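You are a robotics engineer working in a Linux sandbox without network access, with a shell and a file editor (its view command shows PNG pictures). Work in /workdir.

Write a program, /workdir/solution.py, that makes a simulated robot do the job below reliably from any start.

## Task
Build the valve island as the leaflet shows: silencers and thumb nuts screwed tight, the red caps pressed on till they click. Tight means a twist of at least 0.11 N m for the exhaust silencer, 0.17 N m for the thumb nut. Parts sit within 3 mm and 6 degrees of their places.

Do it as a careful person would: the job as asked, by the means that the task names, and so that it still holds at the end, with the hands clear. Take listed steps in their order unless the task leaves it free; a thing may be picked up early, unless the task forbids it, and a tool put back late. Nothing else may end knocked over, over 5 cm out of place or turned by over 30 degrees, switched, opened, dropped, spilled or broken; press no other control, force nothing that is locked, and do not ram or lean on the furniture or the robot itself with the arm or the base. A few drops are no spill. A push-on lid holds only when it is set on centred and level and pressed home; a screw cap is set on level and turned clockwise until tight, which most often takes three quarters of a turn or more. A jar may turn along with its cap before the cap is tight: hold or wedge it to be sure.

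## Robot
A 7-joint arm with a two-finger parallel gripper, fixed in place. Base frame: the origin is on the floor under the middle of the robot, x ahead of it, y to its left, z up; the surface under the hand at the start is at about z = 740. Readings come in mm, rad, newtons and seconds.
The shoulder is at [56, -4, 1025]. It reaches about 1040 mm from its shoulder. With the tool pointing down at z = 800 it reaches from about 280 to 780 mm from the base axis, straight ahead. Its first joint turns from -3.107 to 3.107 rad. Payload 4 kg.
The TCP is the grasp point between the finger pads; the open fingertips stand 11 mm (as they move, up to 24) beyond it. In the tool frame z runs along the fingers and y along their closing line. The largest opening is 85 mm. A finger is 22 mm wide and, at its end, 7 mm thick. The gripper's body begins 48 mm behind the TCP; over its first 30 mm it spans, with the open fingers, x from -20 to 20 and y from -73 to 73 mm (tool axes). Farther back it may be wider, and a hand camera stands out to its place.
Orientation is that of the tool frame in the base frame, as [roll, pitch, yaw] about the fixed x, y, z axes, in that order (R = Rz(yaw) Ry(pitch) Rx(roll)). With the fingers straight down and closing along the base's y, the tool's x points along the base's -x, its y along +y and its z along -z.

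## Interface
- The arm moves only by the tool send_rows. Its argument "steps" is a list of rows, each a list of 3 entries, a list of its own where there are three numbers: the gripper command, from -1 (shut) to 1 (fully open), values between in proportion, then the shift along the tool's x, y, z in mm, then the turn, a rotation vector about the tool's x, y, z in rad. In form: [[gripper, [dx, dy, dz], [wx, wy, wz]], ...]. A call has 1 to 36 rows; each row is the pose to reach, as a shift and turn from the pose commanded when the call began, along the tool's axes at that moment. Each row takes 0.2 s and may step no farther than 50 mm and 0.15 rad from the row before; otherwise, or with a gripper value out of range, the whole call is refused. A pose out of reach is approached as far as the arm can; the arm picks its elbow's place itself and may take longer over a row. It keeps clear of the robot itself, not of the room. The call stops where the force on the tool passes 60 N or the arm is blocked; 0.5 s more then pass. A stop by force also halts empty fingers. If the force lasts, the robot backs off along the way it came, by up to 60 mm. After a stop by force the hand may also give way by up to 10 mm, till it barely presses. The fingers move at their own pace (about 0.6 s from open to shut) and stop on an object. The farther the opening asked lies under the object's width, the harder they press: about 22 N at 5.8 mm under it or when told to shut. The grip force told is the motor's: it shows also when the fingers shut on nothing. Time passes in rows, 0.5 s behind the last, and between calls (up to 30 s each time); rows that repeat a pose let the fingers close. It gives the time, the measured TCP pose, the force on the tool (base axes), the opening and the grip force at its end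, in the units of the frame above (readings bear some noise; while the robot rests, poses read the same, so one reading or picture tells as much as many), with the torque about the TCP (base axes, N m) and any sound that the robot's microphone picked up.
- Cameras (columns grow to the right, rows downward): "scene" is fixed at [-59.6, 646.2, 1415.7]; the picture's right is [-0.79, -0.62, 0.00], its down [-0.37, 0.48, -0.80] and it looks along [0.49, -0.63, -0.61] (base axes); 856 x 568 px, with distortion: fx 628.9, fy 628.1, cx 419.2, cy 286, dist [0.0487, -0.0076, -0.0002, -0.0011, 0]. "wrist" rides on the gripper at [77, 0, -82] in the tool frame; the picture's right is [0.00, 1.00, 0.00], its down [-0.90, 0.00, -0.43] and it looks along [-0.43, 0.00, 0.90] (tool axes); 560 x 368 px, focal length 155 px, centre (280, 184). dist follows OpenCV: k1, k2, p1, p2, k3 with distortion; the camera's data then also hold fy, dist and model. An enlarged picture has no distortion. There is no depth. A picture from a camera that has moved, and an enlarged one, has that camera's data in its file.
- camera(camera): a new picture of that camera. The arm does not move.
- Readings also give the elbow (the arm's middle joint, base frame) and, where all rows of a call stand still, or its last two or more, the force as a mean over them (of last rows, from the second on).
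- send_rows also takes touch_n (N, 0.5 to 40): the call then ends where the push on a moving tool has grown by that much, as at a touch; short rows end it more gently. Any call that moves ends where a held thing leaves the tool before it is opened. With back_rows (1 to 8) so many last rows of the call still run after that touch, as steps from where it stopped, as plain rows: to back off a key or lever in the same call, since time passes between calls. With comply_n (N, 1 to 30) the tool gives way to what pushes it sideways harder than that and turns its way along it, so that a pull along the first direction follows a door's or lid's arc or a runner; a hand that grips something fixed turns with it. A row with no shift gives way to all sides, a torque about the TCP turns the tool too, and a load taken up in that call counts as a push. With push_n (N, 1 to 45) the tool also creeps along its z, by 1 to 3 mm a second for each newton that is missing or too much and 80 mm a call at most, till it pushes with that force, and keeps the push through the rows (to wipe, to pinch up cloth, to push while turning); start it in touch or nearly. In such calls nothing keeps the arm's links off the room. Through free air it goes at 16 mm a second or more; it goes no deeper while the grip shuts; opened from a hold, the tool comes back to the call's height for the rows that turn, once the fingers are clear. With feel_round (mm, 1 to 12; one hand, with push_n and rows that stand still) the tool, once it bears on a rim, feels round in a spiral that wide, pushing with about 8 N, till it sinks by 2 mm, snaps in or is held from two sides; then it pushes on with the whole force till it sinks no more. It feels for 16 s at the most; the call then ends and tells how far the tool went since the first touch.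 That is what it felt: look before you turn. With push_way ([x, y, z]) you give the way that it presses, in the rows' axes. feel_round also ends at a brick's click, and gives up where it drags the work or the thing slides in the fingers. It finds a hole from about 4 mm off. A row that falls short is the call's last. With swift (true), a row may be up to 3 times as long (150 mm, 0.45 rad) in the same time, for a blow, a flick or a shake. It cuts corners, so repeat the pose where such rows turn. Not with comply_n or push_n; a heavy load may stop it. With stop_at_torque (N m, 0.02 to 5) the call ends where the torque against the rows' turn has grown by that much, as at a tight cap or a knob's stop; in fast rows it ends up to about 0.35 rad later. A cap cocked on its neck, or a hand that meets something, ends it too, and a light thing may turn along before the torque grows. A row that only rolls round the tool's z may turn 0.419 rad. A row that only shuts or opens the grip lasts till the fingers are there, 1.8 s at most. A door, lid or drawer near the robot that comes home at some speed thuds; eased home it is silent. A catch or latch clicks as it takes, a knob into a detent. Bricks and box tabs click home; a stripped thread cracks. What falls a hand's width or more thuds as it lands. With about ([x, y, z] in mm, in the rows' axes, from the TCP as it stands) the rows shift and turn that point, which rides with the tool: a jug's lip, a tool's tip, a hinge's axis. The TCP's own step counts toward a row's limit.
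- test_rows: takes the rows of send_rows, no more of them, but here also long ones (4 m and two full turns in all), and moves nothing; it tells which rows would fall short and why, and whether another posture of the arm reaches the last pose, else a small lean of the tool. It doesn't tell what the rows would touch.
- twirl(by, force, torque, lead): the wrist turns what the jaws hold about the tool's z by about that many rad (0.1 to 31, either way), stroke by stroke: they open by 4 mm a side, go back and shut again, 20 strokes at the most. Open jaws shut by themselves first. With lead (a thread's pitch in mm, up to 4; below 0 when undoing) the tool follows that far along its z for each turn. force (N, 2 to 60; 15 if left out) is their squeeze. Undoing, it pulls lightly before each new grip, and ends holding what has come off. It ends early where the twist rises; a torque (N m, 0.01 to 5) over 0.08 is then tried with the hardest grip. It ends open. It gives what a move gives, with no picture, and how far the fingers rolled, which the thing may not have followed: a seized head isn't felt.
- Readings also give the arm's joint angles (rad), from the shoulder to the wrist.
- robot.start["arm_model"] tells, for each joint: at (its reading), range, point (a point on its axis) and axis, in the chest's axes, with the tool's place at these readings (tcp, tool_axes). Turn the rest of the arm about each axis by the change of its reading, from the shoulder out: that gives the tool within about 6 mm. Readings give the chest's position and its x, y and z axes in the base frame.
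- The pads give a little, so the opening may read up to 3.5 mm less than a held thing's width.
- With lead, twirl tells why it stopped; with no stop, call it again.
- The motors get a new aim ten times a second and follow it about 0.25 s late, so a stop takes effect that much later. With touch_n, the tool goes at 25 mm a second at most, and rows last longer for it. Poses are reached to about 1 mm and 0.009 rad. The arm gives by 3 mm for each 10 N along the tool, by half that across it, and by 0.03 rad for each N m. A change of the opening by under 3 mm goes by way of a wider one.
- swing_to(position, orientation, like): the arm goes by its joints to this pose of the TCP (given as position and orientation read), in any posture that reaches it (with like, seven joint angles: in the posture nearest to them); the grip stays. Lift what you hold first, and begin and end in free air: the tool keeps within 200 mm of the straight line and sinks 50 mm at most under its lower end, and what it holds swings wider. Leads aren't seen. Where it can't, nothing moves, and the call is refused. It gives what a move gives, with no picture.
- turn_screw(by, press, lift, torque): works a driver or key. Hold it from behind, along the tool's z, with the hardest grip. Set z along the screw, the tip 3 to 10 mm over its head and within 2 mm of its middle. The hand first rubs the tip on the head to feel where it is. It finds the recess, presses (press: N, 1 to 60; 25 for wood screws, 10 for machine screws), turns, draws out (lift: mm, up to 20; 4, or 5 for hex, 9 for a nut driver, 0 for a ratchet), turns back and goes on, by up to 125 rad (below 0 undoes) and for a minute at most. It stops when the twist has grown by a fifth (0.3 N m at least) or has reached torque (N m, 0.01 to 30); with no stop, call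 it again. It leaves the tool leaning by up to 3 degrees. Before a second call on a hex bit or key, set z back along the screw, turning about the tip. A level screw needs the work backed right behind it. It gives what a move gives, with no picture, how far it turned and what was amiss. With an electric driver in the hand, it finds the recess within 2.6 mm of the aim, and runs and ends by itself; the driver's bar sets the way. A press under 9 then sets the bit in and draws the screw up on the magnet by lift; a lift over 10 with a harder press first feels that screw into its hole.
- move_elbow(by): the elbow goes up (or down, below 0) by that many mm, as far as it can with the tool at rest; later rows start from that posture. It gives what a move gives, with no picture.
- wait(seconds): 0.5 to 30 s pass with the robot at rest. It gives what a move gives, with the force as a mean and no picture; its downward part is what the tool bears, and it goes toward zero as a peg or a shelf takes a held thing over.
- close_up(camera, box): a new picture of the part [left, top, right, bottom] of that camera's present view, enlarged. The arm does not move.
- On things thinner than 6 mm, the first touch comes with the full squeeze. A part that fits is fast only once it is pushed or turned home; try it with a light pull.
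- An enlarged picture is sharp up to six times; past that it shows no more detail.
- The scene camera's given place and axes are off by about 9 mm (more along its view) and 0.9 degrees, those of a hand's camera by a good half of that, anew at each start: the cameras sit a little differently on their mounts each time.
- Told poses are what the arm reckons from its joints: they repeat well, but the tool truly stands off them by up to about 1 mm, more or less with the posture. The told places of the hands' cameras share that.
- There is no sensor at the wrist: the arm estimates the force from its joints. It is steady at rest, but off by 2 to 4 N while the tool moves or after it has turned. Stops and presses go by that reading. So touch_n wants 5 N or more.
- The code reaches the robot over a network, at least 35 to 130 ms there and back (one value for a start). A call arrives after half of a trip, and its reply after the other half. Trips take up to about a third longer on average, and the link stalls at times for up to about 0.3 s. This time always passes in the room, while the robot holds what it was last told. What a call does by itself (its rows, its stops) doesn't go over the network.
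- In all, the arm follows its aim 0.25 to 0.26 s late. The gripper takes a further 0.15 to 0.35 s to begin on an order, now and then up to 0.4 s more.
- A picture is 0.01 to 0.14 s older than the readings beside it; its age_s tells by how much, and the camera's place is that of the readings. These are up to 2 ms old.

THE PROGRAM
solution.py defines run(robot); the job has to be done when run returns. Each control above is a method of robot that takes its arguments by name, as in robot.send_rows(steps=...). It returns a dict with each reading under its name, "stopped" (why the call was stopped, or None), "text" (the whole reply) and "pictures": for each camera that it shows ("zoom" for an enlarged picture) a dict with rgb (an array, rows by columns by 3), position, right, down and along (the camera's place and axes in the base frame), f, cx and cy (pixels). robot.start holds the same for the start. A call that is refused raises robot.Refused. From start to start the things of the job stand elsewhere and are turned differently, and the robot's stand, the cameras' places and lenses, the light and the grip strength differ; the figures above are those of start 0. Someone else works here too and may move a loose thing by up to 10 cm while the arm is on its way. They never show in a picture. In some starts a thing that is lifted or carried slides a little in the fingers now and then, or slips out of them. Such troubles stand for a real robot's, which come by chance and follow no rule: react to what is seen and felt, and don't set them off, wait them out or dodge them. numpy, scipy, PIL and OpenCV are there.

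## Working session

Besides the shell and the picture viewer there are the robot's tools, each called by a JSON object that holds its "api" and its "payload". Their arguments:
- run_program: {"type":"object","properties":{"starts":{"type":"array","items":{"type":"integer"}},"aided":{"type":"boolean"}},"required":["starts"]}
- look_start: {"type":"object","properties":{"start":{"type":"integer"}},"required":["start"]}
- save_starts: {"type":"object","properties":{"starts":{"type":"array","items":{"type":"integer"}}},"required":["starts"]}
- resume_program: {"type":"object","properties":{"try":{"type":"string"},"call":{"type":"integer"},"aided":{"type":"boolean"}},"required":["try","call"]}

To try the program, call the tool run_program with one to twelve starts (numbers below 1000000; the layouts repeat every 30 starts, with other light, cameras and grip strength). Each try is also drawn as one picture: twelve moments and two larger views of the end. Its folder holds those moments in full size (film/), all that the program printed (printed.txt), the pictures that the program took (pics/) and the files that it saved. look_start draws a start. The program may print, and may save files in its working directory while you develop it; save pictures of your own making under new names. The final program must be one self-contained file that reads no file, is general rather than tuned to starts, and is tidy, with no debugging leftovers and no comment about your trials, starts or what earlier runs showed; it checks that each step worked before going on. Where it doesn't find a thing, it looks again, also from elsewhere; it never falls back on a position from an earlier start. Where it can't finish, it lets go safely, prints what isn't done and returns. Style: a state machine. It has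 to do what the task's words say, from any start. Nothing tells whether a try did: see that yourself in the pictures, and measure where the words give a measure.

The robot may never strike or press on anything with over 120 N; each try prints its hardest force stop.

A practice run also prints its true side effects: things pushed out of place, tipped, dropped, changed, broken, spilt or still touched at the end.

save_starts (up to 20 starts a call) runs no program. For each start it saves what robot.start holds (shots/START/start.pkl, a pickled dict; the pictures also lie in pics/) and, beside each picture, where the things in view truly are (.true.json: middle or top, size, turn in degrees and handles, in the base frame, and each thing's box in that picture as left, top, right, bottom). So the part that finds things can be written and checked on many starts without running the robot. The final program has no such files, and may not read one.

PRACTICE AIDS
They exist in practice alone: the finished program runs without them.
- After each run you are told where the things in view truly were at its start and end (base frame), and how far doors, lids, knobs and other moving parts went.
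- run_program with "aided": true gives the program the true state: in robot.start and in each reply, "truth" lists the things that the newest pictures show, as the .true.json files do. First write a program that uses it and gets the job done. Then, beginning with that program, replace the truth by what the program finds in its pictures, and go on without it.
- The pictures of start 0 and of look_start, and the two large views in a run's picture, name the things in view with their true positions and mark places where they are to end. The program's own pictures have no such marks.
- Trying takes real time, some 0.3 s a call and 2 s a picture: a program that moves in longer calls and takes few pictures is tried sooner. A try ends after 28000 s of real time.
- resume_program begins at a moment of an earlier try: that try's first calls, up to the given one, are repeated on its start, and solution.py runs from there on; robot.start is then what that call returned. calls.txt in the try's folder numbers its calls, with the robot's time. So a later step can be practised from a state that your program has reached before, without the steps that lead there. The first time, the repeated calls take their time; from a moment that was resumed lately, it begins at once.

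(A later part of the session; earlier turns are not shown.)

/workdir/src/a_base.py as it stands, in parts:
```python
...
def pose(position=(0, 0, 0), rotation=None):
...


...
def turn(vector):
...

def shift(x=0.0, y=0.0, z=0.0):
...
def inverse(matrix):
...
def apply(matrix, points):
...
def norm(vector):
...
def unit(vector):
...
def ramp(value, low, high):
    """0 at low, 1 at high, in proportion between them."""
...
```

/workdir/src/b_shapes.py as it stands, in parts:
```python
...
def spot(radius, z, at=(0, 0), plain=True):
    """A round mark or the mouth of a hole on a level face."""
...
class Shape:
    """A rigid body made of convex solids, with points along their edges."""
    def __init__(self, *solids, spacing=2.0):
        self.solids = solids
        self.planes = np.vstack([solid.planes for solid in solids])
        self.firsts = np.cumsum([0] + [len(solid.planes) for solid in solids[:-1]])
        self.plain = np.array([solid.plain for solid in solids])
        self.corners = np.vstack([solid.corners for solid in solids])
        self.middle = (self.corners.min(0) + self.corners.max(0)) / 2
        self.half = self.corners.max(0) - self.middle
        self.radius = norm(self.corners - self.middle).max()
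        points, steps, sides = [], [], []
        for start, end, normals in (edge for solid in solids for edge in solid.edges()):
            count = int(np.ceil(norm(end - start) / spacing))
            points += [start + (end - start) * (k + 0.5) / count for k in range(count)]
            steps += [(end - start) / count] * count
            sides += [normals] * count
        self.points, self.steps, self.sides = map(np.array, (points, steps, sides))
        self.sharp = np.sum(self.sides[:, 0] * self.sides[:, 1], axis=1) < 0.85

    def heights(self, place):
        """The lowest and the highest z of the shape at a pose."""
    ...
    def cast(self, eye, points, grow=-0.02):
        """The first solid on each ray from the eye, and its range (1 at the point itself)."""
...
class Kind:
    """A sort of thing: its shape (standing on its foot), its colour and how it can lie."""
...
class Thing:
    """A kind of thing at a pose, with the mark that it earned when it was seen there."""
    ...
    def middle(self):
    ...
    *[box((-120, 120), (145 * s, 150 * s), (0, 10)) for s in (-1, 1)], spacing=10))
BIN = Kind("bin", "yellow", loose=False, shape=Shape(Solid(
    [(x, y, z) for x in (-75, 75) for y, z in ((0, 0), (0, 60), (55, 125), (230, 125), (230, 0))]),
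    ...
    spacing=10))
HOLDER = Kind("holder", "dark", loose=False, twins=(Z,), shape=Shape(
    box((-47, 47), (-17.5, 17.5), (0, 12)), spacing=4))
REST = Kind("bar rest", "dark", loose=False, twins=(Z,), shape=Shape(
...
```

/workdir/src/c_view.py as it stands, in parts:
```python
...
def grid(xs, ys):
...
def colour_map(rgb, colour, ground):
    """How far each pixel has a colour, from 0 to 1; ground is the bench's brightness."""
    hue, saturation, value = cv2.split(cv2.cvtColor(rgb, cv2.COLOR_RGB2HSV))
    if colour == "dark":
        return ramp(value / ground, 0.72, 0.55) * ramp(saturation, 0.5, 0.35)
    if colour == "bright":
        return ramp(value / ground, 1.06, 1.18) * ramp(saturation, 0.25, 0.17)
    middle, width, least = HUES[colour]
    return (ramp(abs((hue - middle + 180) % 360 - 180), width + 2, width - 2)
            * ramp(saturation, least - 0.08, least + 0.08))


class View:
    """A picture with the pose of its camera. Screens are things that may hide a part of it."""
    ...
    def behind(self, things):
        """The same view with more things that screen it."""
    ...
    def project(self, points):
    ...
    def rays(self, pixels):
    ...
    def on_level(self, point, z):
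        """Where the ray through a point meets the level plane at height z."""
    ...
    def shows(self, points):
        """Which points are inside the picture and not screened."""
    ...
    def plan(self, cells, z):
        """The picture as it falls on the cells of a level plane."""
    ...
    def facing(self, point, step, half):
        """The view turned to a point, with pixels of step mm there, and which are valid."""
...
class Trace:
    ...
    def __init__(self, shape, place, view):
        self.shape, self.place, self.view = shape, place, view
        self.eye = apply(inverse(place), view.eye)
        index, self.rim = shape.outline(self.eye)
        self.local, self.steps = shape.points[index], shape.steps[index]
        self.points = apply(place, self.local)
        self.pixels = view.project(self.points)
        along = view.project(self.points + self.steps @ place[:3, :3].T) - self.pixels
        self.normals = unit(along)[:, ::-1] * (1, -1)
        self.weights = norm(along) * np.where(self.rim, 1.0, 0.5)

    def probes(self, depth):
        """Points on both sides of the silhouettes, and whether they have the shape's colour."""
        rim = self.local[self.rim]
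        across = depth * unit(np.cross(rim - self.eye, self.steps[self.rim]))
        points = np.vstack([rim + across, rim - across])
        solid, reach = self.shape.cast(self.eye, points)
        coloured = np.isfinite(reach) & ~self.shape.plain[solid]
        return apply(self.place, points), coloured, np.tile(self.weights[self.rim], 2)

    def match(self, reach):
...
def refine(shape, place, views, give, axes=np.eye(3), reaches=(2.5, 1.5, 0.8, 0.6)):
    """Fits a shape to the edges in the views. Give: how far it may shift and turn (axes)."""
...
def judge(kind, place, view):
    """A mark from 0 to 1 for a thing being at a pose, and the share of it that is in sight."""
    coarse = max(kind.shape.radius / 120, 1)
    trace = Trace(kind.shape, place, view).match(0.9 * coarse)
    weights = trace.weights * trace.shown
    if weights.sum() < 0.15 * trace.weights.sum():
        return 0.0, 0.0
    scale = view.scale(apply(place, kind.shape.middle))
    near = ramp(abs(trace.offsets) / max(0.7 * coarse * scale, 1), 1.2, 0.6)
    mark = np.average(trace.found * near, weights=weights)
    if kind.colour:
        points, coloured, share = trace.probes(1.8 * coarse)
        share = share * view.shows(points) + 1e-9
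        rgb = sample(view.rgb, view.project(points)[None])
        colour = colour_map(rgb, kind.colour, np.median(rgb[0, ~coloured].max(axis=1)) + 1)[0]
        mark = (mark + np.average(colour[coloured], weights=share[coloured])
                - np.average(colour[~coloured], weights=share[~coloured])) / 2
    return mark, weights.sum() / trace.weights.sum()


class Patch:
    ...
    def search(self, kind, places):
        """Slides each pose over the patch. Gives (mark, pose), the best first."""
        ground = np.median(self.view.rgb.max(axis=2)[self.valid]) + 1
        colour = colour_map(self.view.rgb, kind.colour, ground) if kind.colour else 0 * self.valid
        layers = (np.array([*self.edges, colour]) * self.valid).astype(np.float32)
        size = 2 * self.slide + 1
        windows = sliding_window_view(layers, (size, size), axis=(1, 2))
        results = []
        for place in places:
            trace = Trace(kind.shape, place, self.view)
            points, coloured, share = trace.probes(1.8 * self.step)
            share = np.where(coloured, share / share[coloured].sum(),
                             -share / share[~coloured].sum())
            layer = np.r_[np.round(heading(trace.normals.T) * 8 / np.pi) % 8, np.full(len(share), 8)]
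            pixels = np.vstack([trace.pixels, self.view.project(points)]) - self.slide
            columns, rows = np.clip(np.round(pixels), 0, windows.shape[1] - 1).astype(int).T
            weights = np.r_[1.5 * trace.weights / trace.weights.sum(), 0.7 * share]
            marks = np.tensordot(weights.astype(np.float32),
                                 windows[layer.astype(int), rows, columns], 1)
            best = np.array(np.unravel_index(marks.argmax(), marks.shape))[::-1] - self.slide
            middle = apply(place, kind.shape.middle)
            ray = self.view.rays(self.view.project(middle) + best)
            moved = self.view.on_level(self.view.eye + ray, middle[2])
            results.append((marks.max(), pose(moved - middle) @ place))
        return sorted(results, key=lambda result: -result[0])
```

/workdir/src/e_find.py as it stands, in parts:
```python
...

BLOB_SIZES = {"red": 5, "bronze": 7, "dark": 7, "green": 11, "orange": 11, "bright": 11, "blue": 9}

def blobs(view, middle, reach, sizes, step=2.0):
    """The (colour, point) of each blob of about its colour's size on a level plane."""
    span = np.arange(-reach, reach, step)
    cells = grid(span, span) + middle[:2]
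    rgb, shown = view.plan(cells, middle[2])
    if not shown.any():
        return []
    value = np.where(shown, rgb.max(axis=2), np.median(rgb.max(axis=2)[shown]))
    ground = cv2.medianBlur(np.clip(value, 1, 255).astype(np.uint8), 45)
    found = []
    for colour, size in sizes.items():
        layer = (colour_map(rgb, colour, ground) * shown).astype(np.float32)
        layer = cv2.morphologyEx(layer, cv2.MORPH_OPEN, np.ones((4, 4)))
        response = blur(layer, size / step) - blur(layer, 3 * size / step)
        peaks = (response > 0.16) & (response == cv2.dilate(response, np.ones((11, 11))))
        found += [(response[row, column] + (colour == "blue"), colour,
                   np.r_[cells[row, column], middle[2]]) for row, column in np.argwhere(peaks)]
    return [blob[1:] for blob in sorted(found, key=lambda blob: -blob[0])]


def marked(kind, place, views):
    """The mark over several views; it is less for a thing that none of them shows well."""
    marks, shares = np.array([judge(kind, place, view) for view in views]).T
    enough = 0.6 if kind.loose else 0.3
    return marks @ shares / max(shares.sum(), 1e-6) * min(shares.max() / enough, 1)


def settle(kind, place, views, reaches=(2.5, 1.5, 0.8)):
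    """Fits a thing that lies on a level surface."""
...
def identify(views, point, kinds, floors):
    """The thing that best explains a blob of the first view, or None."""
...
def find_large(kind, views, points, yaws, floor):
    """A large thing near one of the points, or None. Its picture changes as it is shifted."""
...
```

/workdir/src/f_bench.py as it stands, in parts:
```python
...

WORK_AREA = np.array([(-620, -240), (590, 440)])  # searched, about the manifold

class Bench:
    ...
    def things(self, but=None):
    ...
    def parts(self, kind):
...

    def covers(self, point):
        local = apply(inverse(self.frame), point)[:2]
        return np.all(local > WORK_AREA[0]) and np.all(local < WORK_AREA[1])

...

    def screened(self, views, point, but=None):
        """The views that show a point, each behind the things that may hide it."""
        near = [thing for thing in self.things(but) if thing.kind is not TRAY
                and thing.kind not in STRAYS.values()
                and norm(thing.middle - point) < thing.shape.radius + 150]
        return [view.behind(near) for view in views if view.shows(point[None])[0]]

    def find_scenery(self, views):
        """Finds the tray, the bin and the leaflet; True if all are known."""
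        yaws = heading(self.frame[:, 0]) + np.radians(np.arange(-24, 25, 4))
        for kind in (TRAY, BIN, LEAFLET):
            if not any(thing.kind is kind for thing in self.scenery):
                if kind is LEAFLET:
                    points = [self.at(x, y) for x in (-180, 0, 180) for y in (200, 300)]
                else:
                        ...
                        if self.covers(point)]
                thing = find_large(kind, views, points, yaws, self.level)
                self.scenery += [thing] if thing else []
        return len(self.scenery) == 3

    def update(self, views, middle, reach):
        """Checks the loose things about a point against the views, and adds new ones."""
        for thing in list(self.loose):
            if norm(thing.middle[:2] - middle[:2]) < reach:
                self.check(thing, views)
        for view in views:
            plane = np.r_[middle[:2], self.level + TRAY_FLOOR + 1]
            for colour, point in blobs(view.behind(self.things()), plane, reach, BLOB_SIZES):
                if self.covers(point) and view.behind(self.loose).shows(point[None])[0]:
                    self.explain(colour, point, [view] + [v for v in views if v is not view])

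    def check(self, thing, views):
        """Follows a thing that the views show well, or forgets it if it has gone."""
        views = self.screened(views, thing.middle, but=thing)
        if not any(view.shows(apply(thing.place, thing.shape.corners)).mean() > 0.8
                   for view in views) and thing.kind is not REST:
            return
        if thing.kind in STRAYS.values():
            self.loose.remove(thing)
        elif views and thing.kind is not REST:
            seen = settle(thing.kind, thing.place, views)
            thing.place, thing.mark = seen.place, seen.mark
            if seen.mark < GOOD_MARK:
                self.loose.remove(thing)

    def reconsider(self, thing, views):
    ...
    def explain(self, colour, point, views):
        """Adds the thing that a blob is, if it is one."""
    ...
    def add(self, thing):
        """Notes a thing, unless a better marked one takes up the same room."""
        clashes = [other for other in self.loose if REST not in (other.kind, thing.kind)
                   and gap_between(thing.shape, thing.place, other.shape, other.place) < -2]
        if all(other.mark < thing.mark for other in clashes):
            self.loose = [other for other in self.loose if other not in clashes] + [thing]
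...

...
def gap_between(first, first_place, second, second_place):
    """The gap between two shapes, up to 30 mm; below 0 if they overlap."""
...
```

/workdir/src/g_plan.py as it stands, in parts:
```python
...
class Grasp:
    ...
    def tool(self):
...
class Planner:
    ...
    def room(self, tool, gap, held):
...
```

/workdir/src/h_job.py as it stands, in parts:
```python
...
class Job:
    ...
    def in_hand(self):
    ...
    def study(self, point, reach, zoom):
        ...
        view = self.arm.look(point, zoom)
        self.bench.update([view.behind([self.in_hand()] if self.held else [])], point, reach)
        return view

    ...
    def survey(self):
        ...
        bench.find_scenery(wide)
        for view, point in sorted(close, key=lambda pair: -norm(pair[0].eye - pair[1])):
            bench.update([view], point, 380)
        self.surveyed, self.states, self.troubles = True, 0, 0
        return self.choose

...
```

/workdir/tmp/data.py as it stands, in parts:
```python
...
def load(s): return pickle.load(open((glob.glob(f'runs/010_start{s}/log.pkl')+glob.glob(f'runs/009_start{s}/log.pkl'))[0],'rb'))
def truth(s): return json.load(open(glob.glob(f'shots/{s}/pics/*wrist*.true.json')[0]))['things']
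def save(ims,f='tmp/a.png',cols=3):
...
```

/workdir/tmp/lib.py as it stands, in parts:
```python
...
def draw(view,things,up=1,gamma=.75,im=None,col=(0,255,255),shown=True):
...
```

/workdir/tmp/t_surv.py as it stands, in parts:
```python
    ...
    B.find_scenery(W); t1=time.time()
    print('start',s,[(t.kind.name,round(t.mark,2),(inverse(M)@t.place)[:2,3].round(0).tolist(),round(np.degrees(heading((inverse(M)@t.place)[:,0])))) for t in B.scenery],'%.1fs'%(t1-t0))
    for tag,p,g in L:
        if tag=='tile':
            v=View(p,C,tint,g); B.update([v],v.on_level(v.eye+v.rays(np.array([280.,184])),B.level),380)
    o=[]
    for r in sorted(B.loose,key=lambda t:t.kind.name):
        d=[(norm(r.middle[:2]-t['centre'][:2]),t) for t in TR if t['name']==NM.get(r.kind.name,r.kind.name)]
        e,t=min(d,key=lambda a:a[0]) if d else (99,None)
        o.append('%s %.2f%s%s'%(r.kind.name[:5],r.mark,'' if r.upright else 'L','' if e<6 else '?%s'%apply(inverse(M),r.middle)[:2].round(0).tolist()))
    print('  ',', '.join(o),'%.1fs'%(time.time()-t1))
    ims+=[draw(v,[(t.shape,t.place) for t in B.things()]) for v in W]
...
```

View /workdir/tmp/a.png

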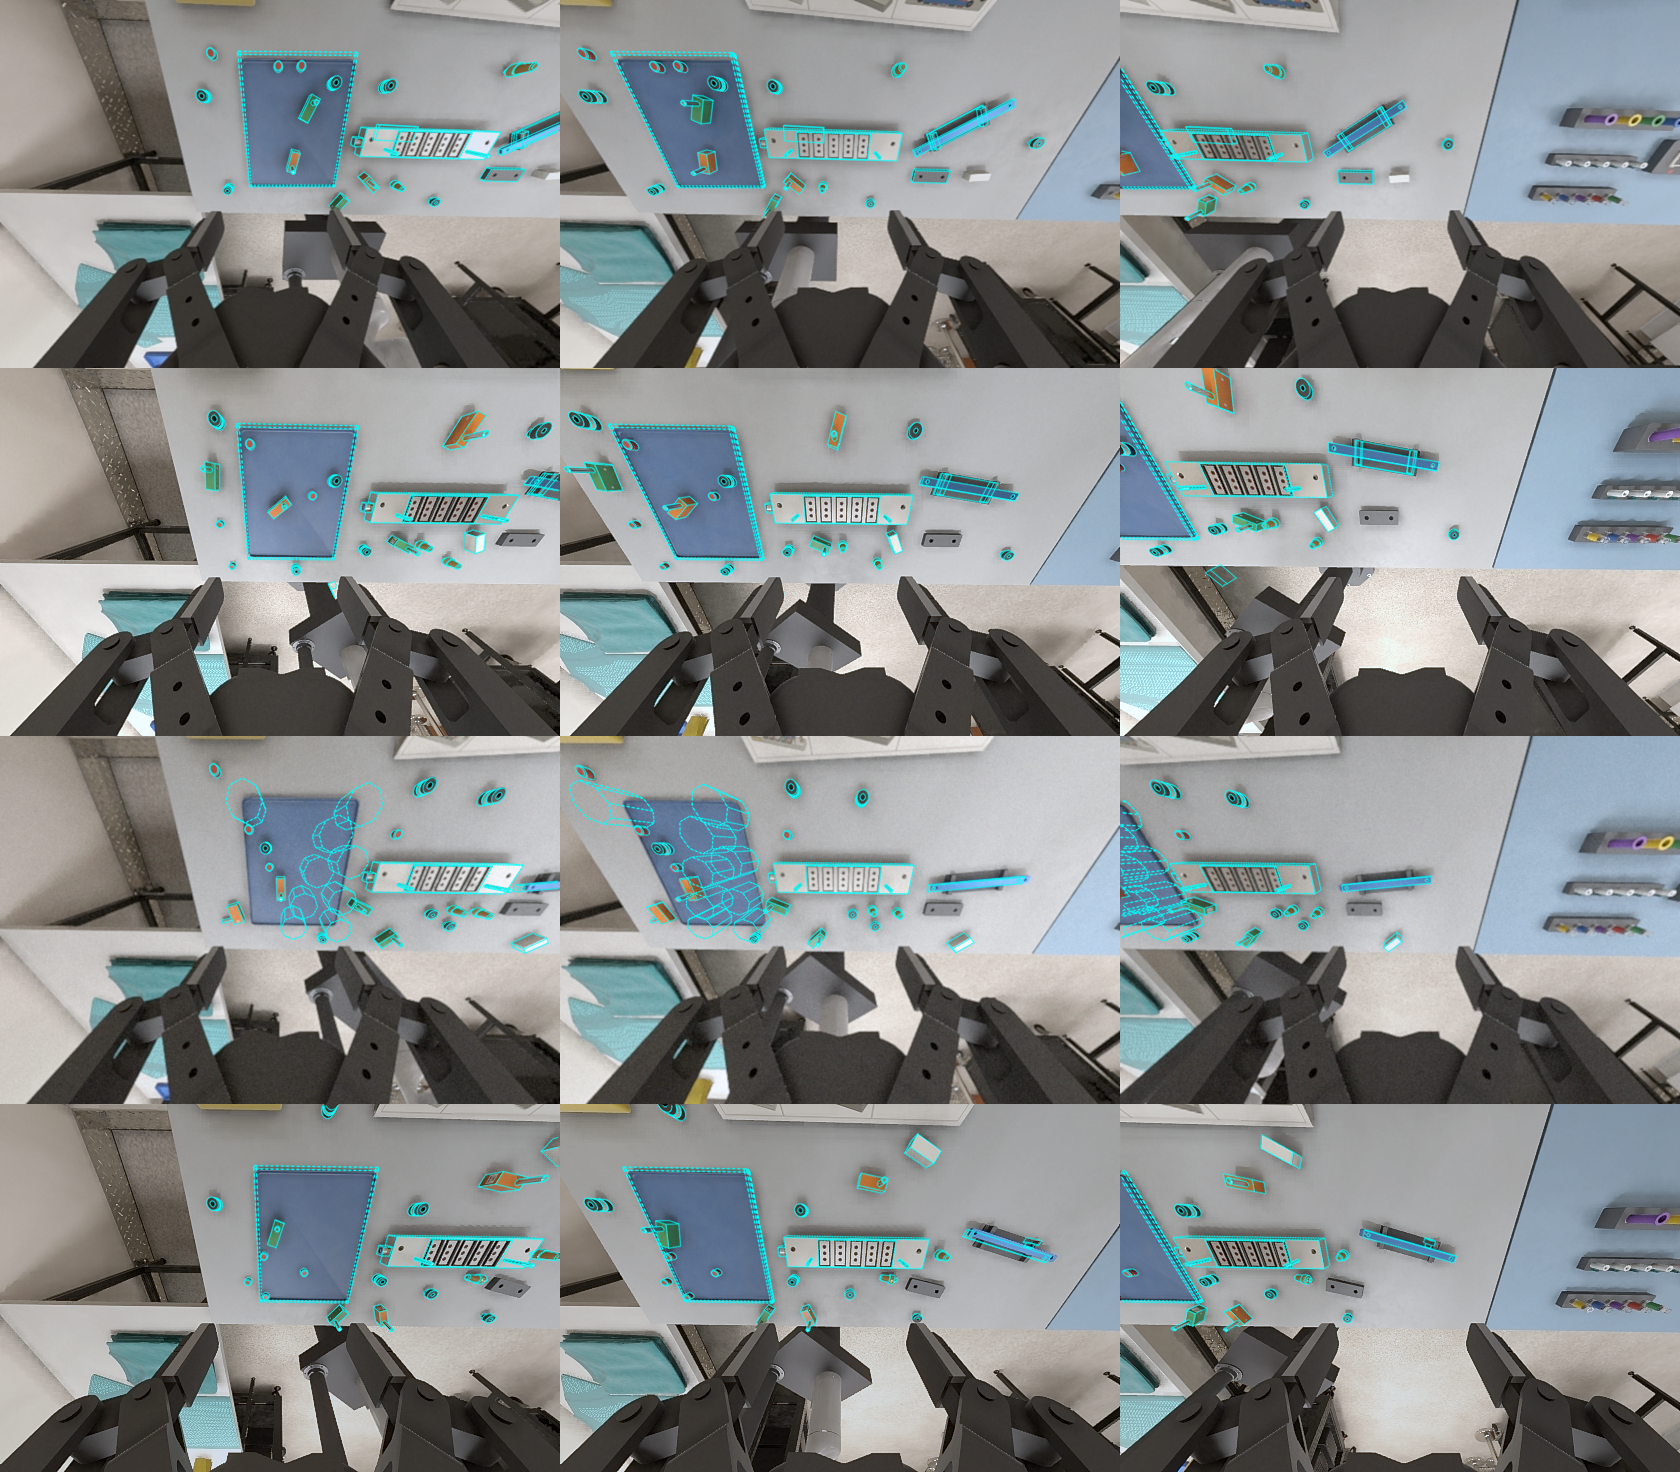

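```bash
cd /workdir; cat > tmp/t1.py <<'EOF'
exec(open('tmp/lib.py').read())
cal=pickle.load(open('tmp/cal.pkl','rb')); ims=[]
for s in range(0,12):
    C,M,tint=cal[s]; L=load(s); TR=truth(s); zb=M[2,3]-31
    V=[View(p,C,tint,g) for t,p,g in L if t=='tile']
    o=[]
    for name,kind in(('clamp bar',BAR),('blanking block',BLOCK),('holder',HOLDER)):
        t=[t for t in TR if t['name']==name]
        if name=='holder': P=shift(0,0,0)@M@shift(265,-83,-31)
        elif not t: continue
        else: t=t[0]; P=shift(*t['centre'][:2],zb+16*(kind is BAR))@turn(np.radians(t['yaw'])*Z)
        v=min((v for v in V if v.shows(P[None,:3,3])[0]),key=lambda v:norm(v.project(P[:3,3])-(280,184)),default=None)
        if v is None: continue
        if kind is HOLDER: th=identify([v],P[:3,3],[kind],[zb]) or Thing(kind,P,0)
        else: th=settle(kind,P,[v],(4,2.5,1.5,.8))
        o.append('%s %.2f'%(name,th.mark))
        if kind is BAR:
            q=v.on_level(th.middle,zb+4); t2=settle(kind,pose((*q[:2],zb),th.place[:3,:3]),[v]); o.append('low %.2f'%t2.mark)
            f=refine(kind.shape,t2.place,[v],(8,8,10,0,0,.05),reaches=(6,4,2.5,1.5,.8)); o.append('z %.1f'%(f[2,3]-zb))
        w,_=v.facing(th.middle,.7 if kind is not BAR else 1.5,90); w.screens=[]
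        ims.append(draw(w,[(kind.shape,th.place)] if s%2 else []))
    print(s,o)
save(ims,cols=9)
EOF
python3 tmp/t1.py
```

```text
0 ['clamp bar 0.95', 'low 0.75', 'z 15.0', 'blanking block 0.52', 'holder 0.62']
1 ['clamp bar 0.96', 'low 0.91', 'z 3.2', 'blanking block 0.67', 'holder 0.28']
2 ['clamp bar 0.84', 'low 0.87', 'z -5.1', 'blanking block 0.61', 'holder 0.30']
3 ['clamp bar 0.88', 'low 0.88', 'z 0.7', 'blanking block 0.71', 'holder 0.00']
4 ['clamp bar 0.96', 'low 0.89', 'z 2.8', 'blanking block 0.73', 'holder 0.58']
5 ['clamp bar 0.91', 'low 0.72', 'z 2.9', 'blanking block 0.65', 'holder 0.35']
6 ['clamp bar 0.97', 'low 0.85', 'z 5.0', 'blanking block 0.82', 'holder 0.51']
7 ['clamp bar 0.98', 'low 0.87', 'z 6.1', 'blanking block 0.65', 'holder 0.50']
8 ['clamp bar 0.93', 'low 0.88', 'z 2.9', 'blanking block 0.55', 'holder 0.51']
9 ['clamp bar 0.89', 'low 0.82', 'z 1.2', 'blanking block 0.51', 'holder 0.33']
10 ['clamp bar 0.93', 'low 0.87', 'z 1.3', 'blanking block 0.86', 'holder 0.56']
11 ['clamp bar 0.87', 'low 0.81', 'z 2.5', 'blanking block 0.64', 'holder 0.36']
```

View /workdir/tmp/a.png

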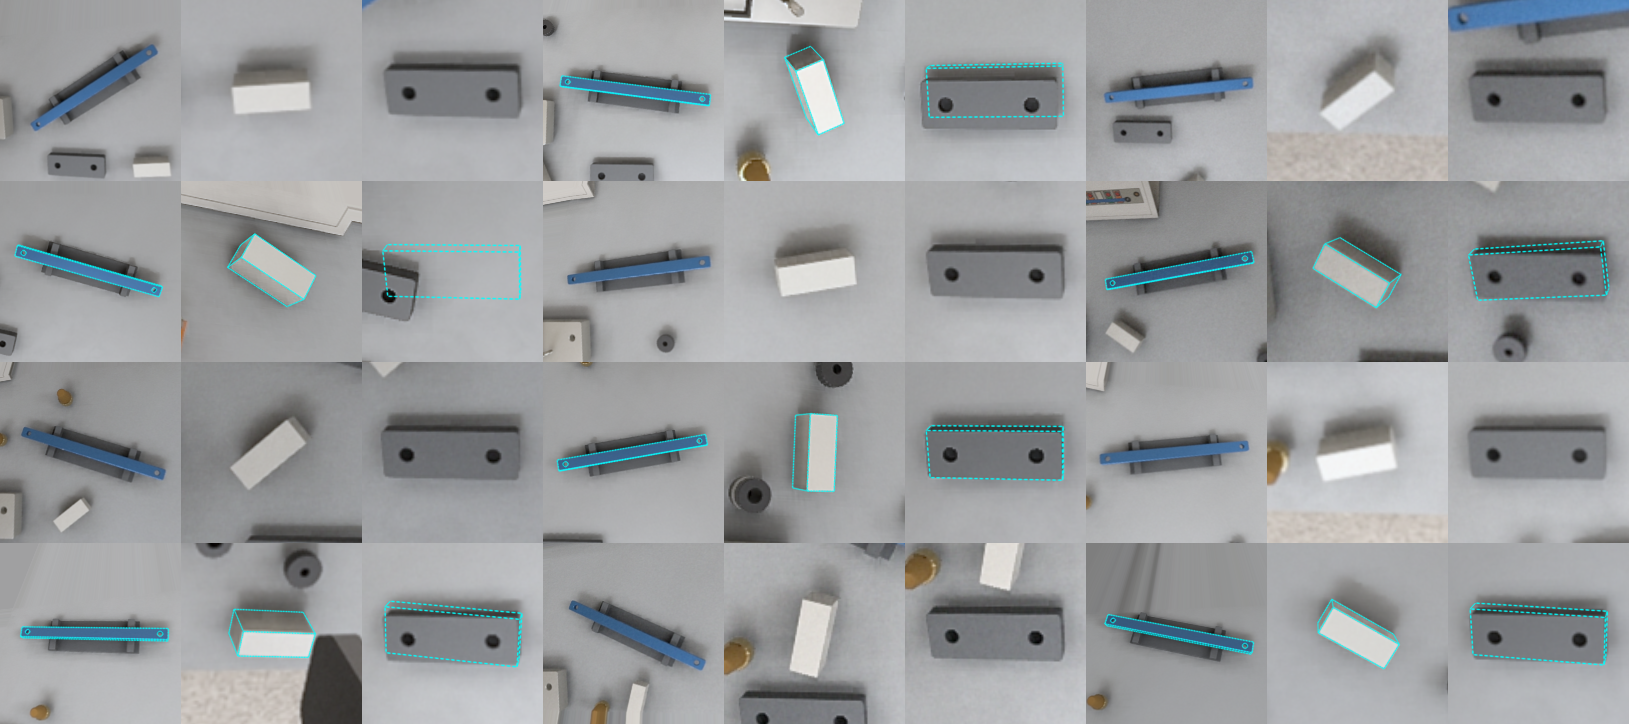

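```bash
cd /workdir; cat > tmp/ed.py <<'EOF'
def sub(f,a,b):
    f='/workdir/src/'+{'a':'a_base','b':'b_shapes','c':'c_view','d':'d_arm','e':'e_find','f':'f_bench','g':'g_plan','h':'h_job'}[f]+'.py'
    s=open(f).read(); assert s.count(a)==1,(f,a,s.count(a)); open(f,'w').write(s.replace(a,b))
EOF
python3 - <<'EOF'
exec(open('tmp/ed.py').read())
sub('c','''    if colour == "bright":
''','''    if colour == "grey":
        return ramp(value / ground, 0.88, 0.78) * ramp(saturation, 0.3, 0.2)
    if colour == "bright":
''')
sub('c','''    def probes(self, depth):
        """Points on both sides of the silhouettes, and whether they have the shape's colour."""
        rim = self.local[self.rim]
        across = depth * unit(np.cross(rim - self.eye, self.steps[self.rim]))
        points = np.vstack([rim + across, rim - across])
        solid, reach = self.shape.cast(self.eye, points)
        coloured = np.isfinite(reach) & ~self.shape.plain[solid]
        return apply(self.place, points), coloured, np.tile(self.weights[self.rim], 2)
''','''    def probes(self, depth, colour):
        """Points on both sides of the silhouettes, whether they have the colour, and weights.

        Of a bright thing only the top is brighter than the bench, so its sides do not count."""
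        rim = self.local[self.rim]
        across = depth * unit(np.cross(rim - self.eye, self.steps[self.rim]))
        points = np.vstack([rim + across, rim - across])
        solid, reach = self.shape.cast(self.eye, points)
        coloured = np.isfinite(reach) & ~self.shape.plain[solid]
        weights = np.tile(self.weights[self.rim], 2)
        if colour == "bright":
            hits = apply(self.place, self.eye + np.minimum(reach, 9)[:, None] * (points - self.eye))
            weights[coloured & (hits[:, 2] < self.shape.heights(self.place)[1] - 1)] *= 0.01
        return apply(self.place, points), coloured, weights
''')
sub('c','trace.probes(1.8 * coarse)','trace.probes(1.8 * coarse, kind.colour)')
sub('c','trace.probes(1.8 * self.step)','trace.probes(1.8 * self.step, kind.colour)')
sub('b','''HOLDER = Kind("holder", "dark", loose=False, twins=(Z,), shape=Shape(
    box((-47, 47), (-17.5, 17.5), (0, 12)), spacing=4))''','''HOLDER = Kind("holder", "grey", loose=False, twins=(Z,), shape=Shape(
    box((-47, 47), (-17.5, 17.5), (0, 12)),
    *[spot(5, 12, (x, 0), plain=False) for x in (-30, 30)], spacing=4))''')
sub('b','''BIN = Kind(''','''TRAY_OUTLINE = Kind("tray", "blue", loose=False, twins=(Z,), shape=Shape(
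    box((-120, 120), (-150, 150), (0, 10)), spacing=10))
BIN = Kind(''')
sub('e','''"bright": 11, "blue": 9}''','''"bright": 11, "blue": 9,
              "grey": 16}''')
sub('e','''        found += [(response[row, column] + (colour == "blue"), colour,''','''        found += [(response[row, column] + (colour == "blue") - (colour == "grey"), colour,''')
sub('f','''                thing = find_large(kind, views, points, yaws, self.level)
                self.scenery += [thing] if thing else []''','''                looks = TRAY_OUTLINE if kind is TRAY else kind
                thing = find_large(looks, views, points, yaws, self.level)
                self.scenery += [Thing(kind, thing.place, thing.mark)] if thing else []''')
sub('f','''        """Checks the loose things about a point against the views, and adds new ones."""
        for thing in list(self.loose):
            if norm(thing.middle[:2] - middle[:2]) < reach:
                self.check(thing, views)
        for view in views:
            plane = np.r_[middle[:2], self.level + TRAY_FLOOR + 1]
            for colour, point in blobs(view.behind(self.things()), plane, reach, BLOB_SIZES):
                if self.covers(point) and view.behind(self.loose).shows(point[None])[0]:
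                    self.explain(colour, point, [view] + [v for v in views if v is not view])

    def check(self, thing, views):
        """Follows a thing that the views show well, or forgets it if it has gone."""
        views = self.screened(views, thing.middle, but=thing)
        if not any(view.shows(apply(thing.place, thing.shape.corners)).mean() > 0.8
                   for view in views) and thing.kind is not REST:
            return
        if thing.kind in STRAYS.values():
            self.loose.remove(thing)
        elif views and thing.kind is not REST:
            seen = settle(thing.kind, thing.place, views)
            thing.place, thing.mark = seen.place, seen.mark
            if seen.mark < GOOD_MARK:
                self.loose.remove(thing)
''','''        """Checks the loose things about a point against a view, and adds new ones."""
        for thing in list(self.loose):
            if norm(thing.middle[:2] - middle[:2]) < reach and thing.kind is not REST:
                self.check(thing, view)
        self.discover(view, middle, reach)

    def discover(self, view, middle, reach, others=()):
        """Adds the things that a view shows about a point; the nearest other view helps."""
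        plane = np.r_[middle[:2], self.level + TRAY_FLOOR + 1]
        solid = [thing for thing in self.things() if thing.kind is not TRAY]
        for colour, point in blobs(view.behind(solid), plane, reach, BLOB_SIZES):
            if self.covers(point) and view.behind(self.loose).shows(point[None])[0]:
                helpers = sorted((other for other in others if other is not view
                                  and other.shows(point + 25 * np.r_[np.eye(3), -np.eye(3)]).all()),
                                 key=lambda other: norm(other.eye - point))
                self.explain(colour, point, [view] + helpers[:1])

    def check(self, thing, view):
        """Follows a thing that a view shows well, or forgets it if it has gone."""
        views = self.screened([view], thing.middle, but=thing)
        if not views or views[0].shows(apply(thing.place, thing.shape.points[::5])).mean() < 0.7:
            return
        if thing.kind not in STRAYS.values():
            seen = settle(thing.kind, thing.place, views)
            thing.place, thing.mark = seen.place, seen.mark
        if thing.mark < GOOD_MARK:
            self.loose.remove(thing)
''')
sub('f','def update(self, views, middle, reach)','def update(self, view, middle, reach)')
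sub('f','''        """Notes a thing, unless a better marked one takes up the same room."""
        clashes = [other for other in self.loose if REST not in (other.kind, thing.kind)
                   and gap_between(thing.shape, thing.place, other.shape, other.place) < -2]
        if all(other.mark < thing.mark for other in clashes):''','''        """Notes a thing, unless a surer one takes up the same room."""
        clashes = [other for other in self.things() if other.kind not in (REST, TRAY, LEAFLET, BIN)
                   and gap_between(thing.shape, thing.place, other.shape, other.place) < -2]
        if self.covers(thing.middle) and all(
                other in self.loose and other.mark < thing.mark for other in clashes):''')
sub('f','WORK_AREA = np.array([(-620, -240), (590, 440)])','WORK_AREA = np.array([(-610, -235), (590, 440)])')
sub('f','''            if self.covers(point) and view.behind''','''            if self.covers(point, 30) and view.behind''')
sub('f','''    def covers(self, point):
        local = apply(inverse(self.frame), point)[:2]
        return np.all(local > WORK_AREA[0]) and np.all(local < WORK_AREA[1])''','''    def covers(self, point, margin=0):
        local = apply(inverse(self.frame), point)[:2]
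        return np.all(local > WORK_AREA[0] - margin) and np.all(local < WORK_AREA[1] + margin)''')
sub('h','''        self.bench.update([view.behind([self.in_hand()] if self.held else [])], point, reach)''','''        self.bench.update(view.behind([self.in_hand()] if self.held else []), point, reach)''')
sub('h','''        for view, point in sorted(close, key=lambda pair: -norm(pair[0].eye - pair[1])):
            bench.update([view], point, 380)''','''        for view, point in close:
            bench.discover(view, point, 380, [other for other, _ in close])''')
s=open('tmp/t_surv.py').read()
s=s.replace('''    for tag,p,g in L:
        if tag=='tile':
            v=View(p,C,tint,g); B.update([v],v.on_level(v.eye+v.rays(np.array([280.,184])),B.level),380)
''','''    V=[View(p,C,tint,g) for t,p,g in L if t=='tile']
    for v in V: B.discover(v,v.on_level(v.eye+v.rays(np.array([280.,184])),B.level),380,[w for w in V if norm(w.eye-v.eye)>20])
''').replace("round(t.mark,2)","round(float(t.mark),2)")
s=s.replace('''    o=[]
    for r in sorted(B.loose,key=lambda t:t.kind.name):
''','''    o=[]; need={SILENCER:2,GREEN:2,ORANGE:2,BLOCK:1,BAR:1,NUT:2,COIL:4,CAP:4,HOLDER:1,REST:1}
    for r in sorted(B.loose,key=lambda t:t.kind.name):
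        if r.upright and r.mark>.72 and len(B.parts(r.kind))==need.get(r.kind): continue
''').replace("print('  ',', '.join(o),","print('  ',', '.join(o),'MISSING',[k.name for k in need if len(B.parts(k))<need[k]],")
open('tmp/t_surv.py','w').write(s)
EOF
(python3 tmp/t_surv.py 0 1 2 3 4 5 6 7 > tmp/o1 2>&1 &  python3 tmp/t_surv.py 8 9 10 11 12 13 14 15 > tmp/o2 2>&1; wait); cat tmp/o1 tmp/o2
```

```text
start 0 [] 2.4s
   clamp 0.60?[236.0, 6.0], coil 0.89, coil 0.89, coil 0.88, green 0.68, orang 0.72, red c 0.94, unkno 0.00?[-216.0, 104.0], unkno 0.00?[-404.0, 105.0], unkno 0.00?[-218.0, 45.0], unkno 0.00?[-285.0, 141.0], unkno 0.00?[-338.0, 125.0], unkno 0.00?[-281.0, -3.0], unkno 0.00?[-273.0, -109.0], unkno 0.00?[-216.0, -44.0] MISSING ['coil', 'red cap'] 41.6s
start 1 [('tray', 0.46, [-339.0, 5.0], 0)] 2.4s
    MISSING [] 30.0s
start 2 [] 3.0s
   coil 0.71, green 0.63, green 0.65, holde 0.61?[267.0, -81.0], orang 0.85L, red c 0.86, red c 0.82, red c 0.92, thumb 0.68, thumb 0.63?[91.0, -130.0], unkno 0.00?[-238.0, 108.0], unkno 0.00?[-420.0, 104.0], unkno 0.00?[-298.0, 132.0], unkno 0.00?[-282.0, 66.0], unkno 0.00?[-343.0, -113.0], unkno 0.00?[-231.0, 37.0], unkno 0.00?[-235.0, -119.0], unkno 0.00?[-323.0, -57.0], unkno 0.00?[-304.0, -3.0], unkno 0.00?[-239.0, -46.0] MISSING ['red cap', 'bar rest'] 42.2s
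start 3 [('tray', 0.5, [-339.0, 6.0], 0)] 2.5s
   holde 0.71?[190.0, -93.0], silen 0.71L?[90.0, -66.0], thumb 0.69, thumb 0.71?[187.0, -185.0], thumb 0.60L?[400.0, 26.0] MISSING ['bar rest'] 23.1s
start 4 [('tray', 0.46, [-359.0, 26.0], -2)] 1.3s
   coil 0.68, coil 0.62, coil 0.61, green 0.76, holde 0.65?[267.0, -79.0], red c 0.71, thumb 0.80?[284.0, 1.0], unkno 0.00?[-420.0, 241.0], unkno 0.00?[-201.0, 193.0], unkno 0.00?[-533.0, 240.0], unkno 0.00?[-468.0, 239.0] MISSING ['green valve', 'thumb nut', 'bar rest'] 23.1s
start 5 [] 1.5s
   blank 0.83, blank 0.61L?[-116.0, -199.0], clamp 0.70?[337.0, 110.0], coil 0.83, coil 0.80, coil 0.64, green 0.63, orang 0.71, silen 0.80L, thumb 0.65, unkno 0.00?[-426.0, 98.0], unkno 0.00?[-234.0, 36.0], unkno 0.00?[-306.0, 105.0], unkno 0.00?[-235.0, 132.0], unkno 0.00?[-290.0, -19.0], unkno 0.00?[-321.0, -115.0], unkno 0.00?[-233.0, -115.0], unkno 0.00?[-232.0, -46.0] MISSING ['coil'] 36.2s
start 6 [] 0.9s
   coil 0.88, coil 0.68, coil 0.84, green 0.87L, holde 0.69?[267.0, -79.0], unkno 0.00?[-222.0, 92.0], unkno 0.00?[-432.0, 84.0], unkno 0.00?[-292.0, 94.0], unkno 0.00?[-372.0, -164.0], unkno 0.00?[-215.0, -0.0], unkno 0.00?[-210.0, -154.0], unkno 0.00?[-268.0, -157.0], unkno 0.00?[-269.0, 44.0] MISSING ['coil', 'bar rest'] 13.3s
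start 7 [('tray', 0.47, [-339.0, 8.0], 0)] 0.7s
   coil 0.71, unkno 0.00?[-418.0, 252.0], unkno 0.00?[-560.0, 257.0], unkno 0.00?[-503.0, 239.0] MISSING [] 9.8s
start 8 [] 2.7s
   coil 0.64, coil 0.68, coil 0.74, green 0.68, green 0.71, holde 0.62?[267.0, -80.0], unkno 0.00?[-237.0, 110.0], unkno 0.00?[-434.0, 107.0], unkno 0.00?[-301.0, 130.0], unkno 0.00?[-292.0, 17.0], unkno 0.00?[-296.0, -118.0], unkno 0.00?[-313.0, -60.0], unkno 0.00?[-234.0, -119.0], unkno 0.00?[-232.0, -13.0] MISSING ['coil', 'bar rest'] 31.8s
start 9 [('tray', 0.47, [-339.0, -0.0], 0)] 1.7s
   clamp 0.62, green 0.71, holde 0.70?[267.0, -81.0], holde 0.62?[268.0, -72.0] MISSING [] 19.0s
start 10 [('tray', 0.58, [-339.0, 11.0], 0)] 1.7s
   clamp 0.71?[273.0, 93.0], coil 0.94, coil 0.78, coil 0.65, holde 0.68?[267.0, -80.0], thumb 0.67?[-296.0, -32.0], thumb 0.96, thumb 0.62L?[244.0, 127.0], thumb 0.94?[291.0, 259.0], unkno 0.00?[-419.0, 245.0], unkno 0.00?[-533.0, 239.0], unkno 0.00?[-483.0, 239.0] MISSING ['coil'] 29.1s
start 11 [('tray', 0.49, [-339.0, -0.0], 0)] 1.7s
   blank 0.63?[-86.0, -218.0], blank 0.66, clamp 0.71?[321.0, 209.0], coil 0.66, holde 0.66?[266.0, -80.0], orang 0.65 MISSING ['bar rest'] 22.3s
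start 12 [('tray', 0.51, [-339.0, 6.0], 0)] 2.8s
   orang 0.62 MISSING ['bar rest'] 24.6s
start 13 [('tray', 0.43, [-338.0, 6.0], 0)] 3.0s
   green 0.91 MISSING ['green valve'] 19.3s
start 14 [('tray', 0.49, [-338.0, 7.0], 0)] 1.2s
   clamp 0.67, coil 0.67, coil 0.72, orang 0.84, unkno 0.00?[-9.0, -162.0], unkno 0.00?[-418.0, 244.0], unkno 0.00?[-537.0, 242.0], unkno 0.00?[-467.0, 240.0], unkno 0.00?[-497.0, 240.0] MISSING ['orange valve', 'bar rest'] 21.2s
start 15 [('tray', 0.41, [-312.0, 24.0], 1)] 1.4s
   coil 0.62, green 0.68, holde 0.70?[267.0, -82.0], thumb 0.62?[-329.0, -53.0] MISSING [] 22.2s
```

```bash
cd /workdir; python3 - <<'EOF'
exec(open('tmp/ed.py').read())
sub('b','''        points, steps, sides = [], [], []
''','''        points, steps, sides, shares = [], [], [], []
''')
sub('b','''            sides += [normals] * count
        self.points, self.steps, self.sides = map(np.array, (points, steps, sides))
''','''            sides += [normals] * count
            shares += [min(45 / norm(end - start), 1)] * count  # long edges must not outvote short
        self.points, self.steps = np.array(points), np.array(steps)
        self.sides, self.shares = np.array(sides), np.array(shares)
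''')
sub('c','self.weights = norm(along) * np.where(self.rim, 1.0, 0.5)','self.weights = norm(along) * np.where(self.rim, 1.0, 0.5) * shape.shares[index]')
sub('f','''        self.discover(view, middle, reach)

    def discover(self, view, middle, reach, others=()):
        """Adds the things that a view shows about a point; the nearest other view helps."""
        plane = np.r_[middle[:2], self.level + TRAY_FLOOR + 1]
        solid = [thing for thing in self.things() if thing.kind is not TRAY]
        for colour, point in blobs(view.behind(solid), plane, reach, BLOB_SIZES):
            if self.covers(point, 30) and view.behind(self.loose).shows(point[None])[0]:
                helpers = sorted((other for other in others if other is not view
                                  and other.shows(point + 25 * np.r_[np.eye(3), -np.eye(3)]).all()),
                                 key=lambda other: norm(other.eye - point))
                self.explain(colour, point, [view] + helpers[:1])
''','''        self.discover(view, middle, reach)

    def discover(self, view, middle, reach):
        """Adds the things that a view shows about a point."""
        plane = np.r_[middle[:2], self.level + TRAY_FLOOR + 1]
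        for colour, point in blobs(view.behind(self.screens()), plane, reach, BLOB_SIZES):
            if self.covers(point, 30) and view.behind(self.screens()).shows(point[None])[0]:
                self.explain(colour, point, [view])
''')
sub('f','''    def screened(self, views, point, but=None):
        """The views that show a point, each behind the things that may hide it."""
        near = [thing for thing in self.things(but) if thing.kind is not TRAY
                and thing.kind not in STRAYS.values()
                and norm(thing.middle - point) < thing.shape.radius + 150]
''','''    def screens(self, but=None):
        """The things whose outlines are known well enough to tell what they hide."""
        return [thing for thing in self.things(but) if thing.kind not in (TRAY, *STRAYS.values())]

    def screened(self, views, point, but=None):
        """The views that show a point, each behind the things that may hide it."""
        near = [thing for thing in self.screens(but)
                if norm(thing.middle - point) < thing.shape.radius + 150]
''')
sub('h','bench.discover(view, point, 380, [other for other, _ in close])','bench.discover(view, point, 380)')
sub('e','''    marks, shares = np.array([judge(kind, place, view) for view in views]).T
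''','''    places = [place] if len(views) == 1 else [
        refine(kind.shape, place, [view], (0.4, 0.4, 0.4, 0, 0, 0), reaches=(1.5, 0.8))
        for view in views]
    marks, shares = np.array([judge(kind, *pair) for pair in zip(places, views)]).T
''')
s=open('tmp/t_surv.py').read().replace(",380,[w for w in V if norm(w.eye-v.eye)>20])",",380)")
open('tmp/t_surv.py','w').write(s)
EOF
cat > tmp/t1.py <<'EOF'
exec(open('tmp/lib.py').read())
cal=pickle.load(open('tmp/cal.pkl','rb')); ims=[]
for s in range(0,16):
    C,M,tint=cal[s]; L=load(s); zb=M[2,3]-31
    v=[View(p,C,tint,g) for t,p,g in L if t=='wide'][0]
    P=M@shift(-339,4,-31)
    rgb,sh=v.plan(apply(P,np.dstack([grid(np.arange(-90,90,5),np.arange(-120,120,5)),np.zeros((48,36))]))[...,:2],zb+4)
    h=cv2.cvtColor(rgb,cv2.COLOR_RGB2HSV).reshape(-1,3)
    th=settle(TRAY_OUTLINE,P,[v],(6,4,2.5,1.5,.8,.5))
    print(s,np.percentile(h[:,:2],[15,50,85],axis=0).T.ravel(),'%.2f'%th.mark)
    if s in(0,2,7):
        w,_=v.facing(th.middle,.7,270); w.screens=[]; ims.append(draw(w,[(th.shape,th.place)]))
save(ims)
EOF
python3 tmp/t1.py
```

```text
0 [216.98 217.83 218.67   0.37   0.4    0.42] 0.33
1 [217.37 218.18 218.97   0.35   0.38   0.41] 0.49
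2 [217.05 218.25 219.42   0.35   0.38   0.41] 0.36
3 [217.35 217.92 218.55   0.35   0.37   0.41] 0.47
4 [217.17 217.84 218.54   0.35   0.38   0.4 ] 0.44
5 [216.61 217.94 219.16   0.37   0.39   0.42] 0.36
6 [217.51 218.36 219.28   0.34   0.37   0.4 ] 0.20
7 [216.99 217.78 218.44   0.34   0.38   0.41] 0.51
8 [217.17 217.81 218.49   0.36   0.39   0.42] 0.38
9 [217.55 218.   218.54   0.38   0.4    0.42] 0.38
10 [217.04 217.95 219.1    0.35   0.38   0.42] 0.49
11 [216.95 217.86 218.88   0.36   0.4    0.43] 0.45
12 [216.68 217.65 218.43   0.35   0.37   0.41] 0.52
13 [217.03 217.6  218.05   0.37   0.39   0.42] 0.41
14 [216.13 216.77 217.58   0.34   0.37   0.4 ] 0.49
15 [216.71 217.49 218.48   0.38   0.41   0.43] 0.15
```

View /workdir/tmp/a.png

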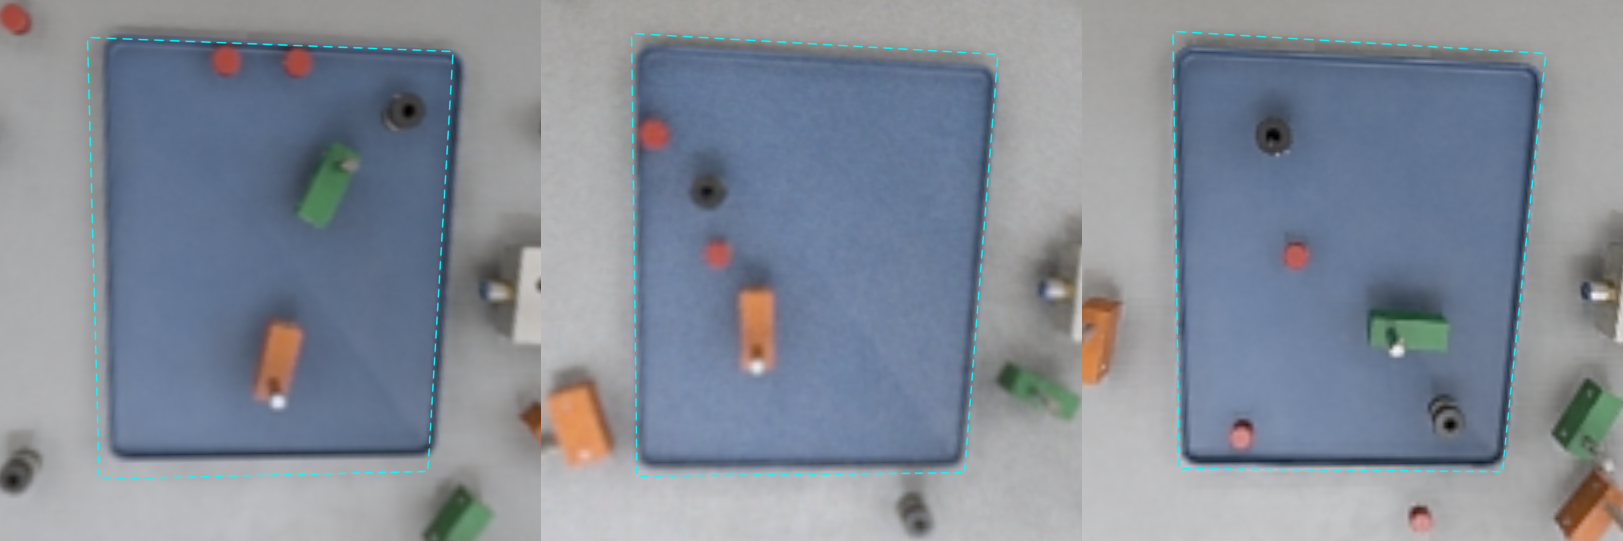

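```bash
cd /workdir; cat > tmp/t1.py <<'EOF'
exec(open('tmp/lib.py').read())
HUES['slate']=(218,12,.24)
cal=pickle.load(open('tmp/cal.pkl','rb')); ims=[]
for s in range(0,16):
    C,M,tint=cal[s]; L=load(s); zb=M[2,3]-31; o=[]
    for v in [View(p,C,tint,g) for t,p,g in L if t=='wide'][:2]:
        g=grid(np.arange(-520,-170,1.),np.arange(-220,240,1.))
        rgb,sh=v.plan(apply(M,np.dstack([g,np.zeros(g.shape[:2])]))[...,:2],zb+8)
        m=(colour_map(rgb,'slate',1)>.5).astype(np.uint8)
        c=max(cv2.findContours(m,cv2.RETR_EXTERNAL,cv2.CHAIN_APPROX_NONE)[0],key=cv2.contourArea)
        (x,y),(w,h),a=cv2.minAreaRect(c); o.append('%.1f %.1f %.1f %.1f %.1f'%(x-520,y-220,min(w,h)+1,max(w,h)+1,(a+45)%90-45))
    print(s,o)
    k=0
    for t,p,g in L:
        if t.startswith('low') and len(ims)<8 and k<1:
            v=View(p,C,tint,g); q=apply(inverse(M),v.tool[:3,3])
            if -460<q[0]<-220 and abs(q[1])<150 and (abs(q[0]+339)>90 or abs(q[1])>118): ims.append(draw(v,[])); k+=1
save(ims[:6])
EOF
python3 tmp/t1.py
```

```text
0 ['-318.5 15.5 239.4 289.3 1.2', '-317.6 15.1 243.7 290.0 1.4']
1 ['-337.5 5.5 240.0 290.0 0.0', '-337.5 5.5 244.0 290.0 0.0']
2 ['-338.0 8.0 239.0 289.0 0.0', '-337.0 6.0 243.0 289.0 0.0']
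3 ['-338.5 5.5 240.0 290.0 0.0', '-344.5 5.0 256.0 291.0 0.0']
4 ['-359.1 15.5 240.1 289.9 -2.4', '-357.5 17.7 244.3 289.9 -2.1']
5 ['-337.0 5.0 239.0 293.0 0.0', '-336.5 5.5 242.0 292.0 0.0']
6 ['-319.7 -35.0 240.9 290.8 2.8', '-319.6 -34.5 244.2 290.8 2.8']
7 ['-338.5 5.0 240.0 291.0 0.0', '-337.5 5.0 244.0 289.0 0.0']
8 ['-339.0 5.0 239.0 289.0 0.0', '-337.5 6.0 244.0 289.0 0.0']
9 ['-338.0 6.5 239.0 290.0 0.0', '-337.5 5.5 244.0 290.0 0.0']
10 ['-337.5 4.5 240.0 290.0 0.0', '-337.0 5.5 245.0 290.0 0.0']
11 ['-337.5 5.0 240.0 291.0 0.0', '-337.5 5.5 244.0 290.0 0.0']
12 ['-338.5 5.7 241.3 290.6 -0.3', '-337.5 5.5 244.0 290.0 0.0']
13 ['-338.0 6.5 239.0 290.0 0.0', '-337.0 5.5 243.0 290.0 0.0']
14 ['-337.5 5.5 240.0 290.0 0.0', '-337.5 5.0 244.0 291.0 0.0']
15 ['-311.3 24.7 241.7 290.4 1.0', '-311.5 22.5 245.0 290.6 1.2']
```

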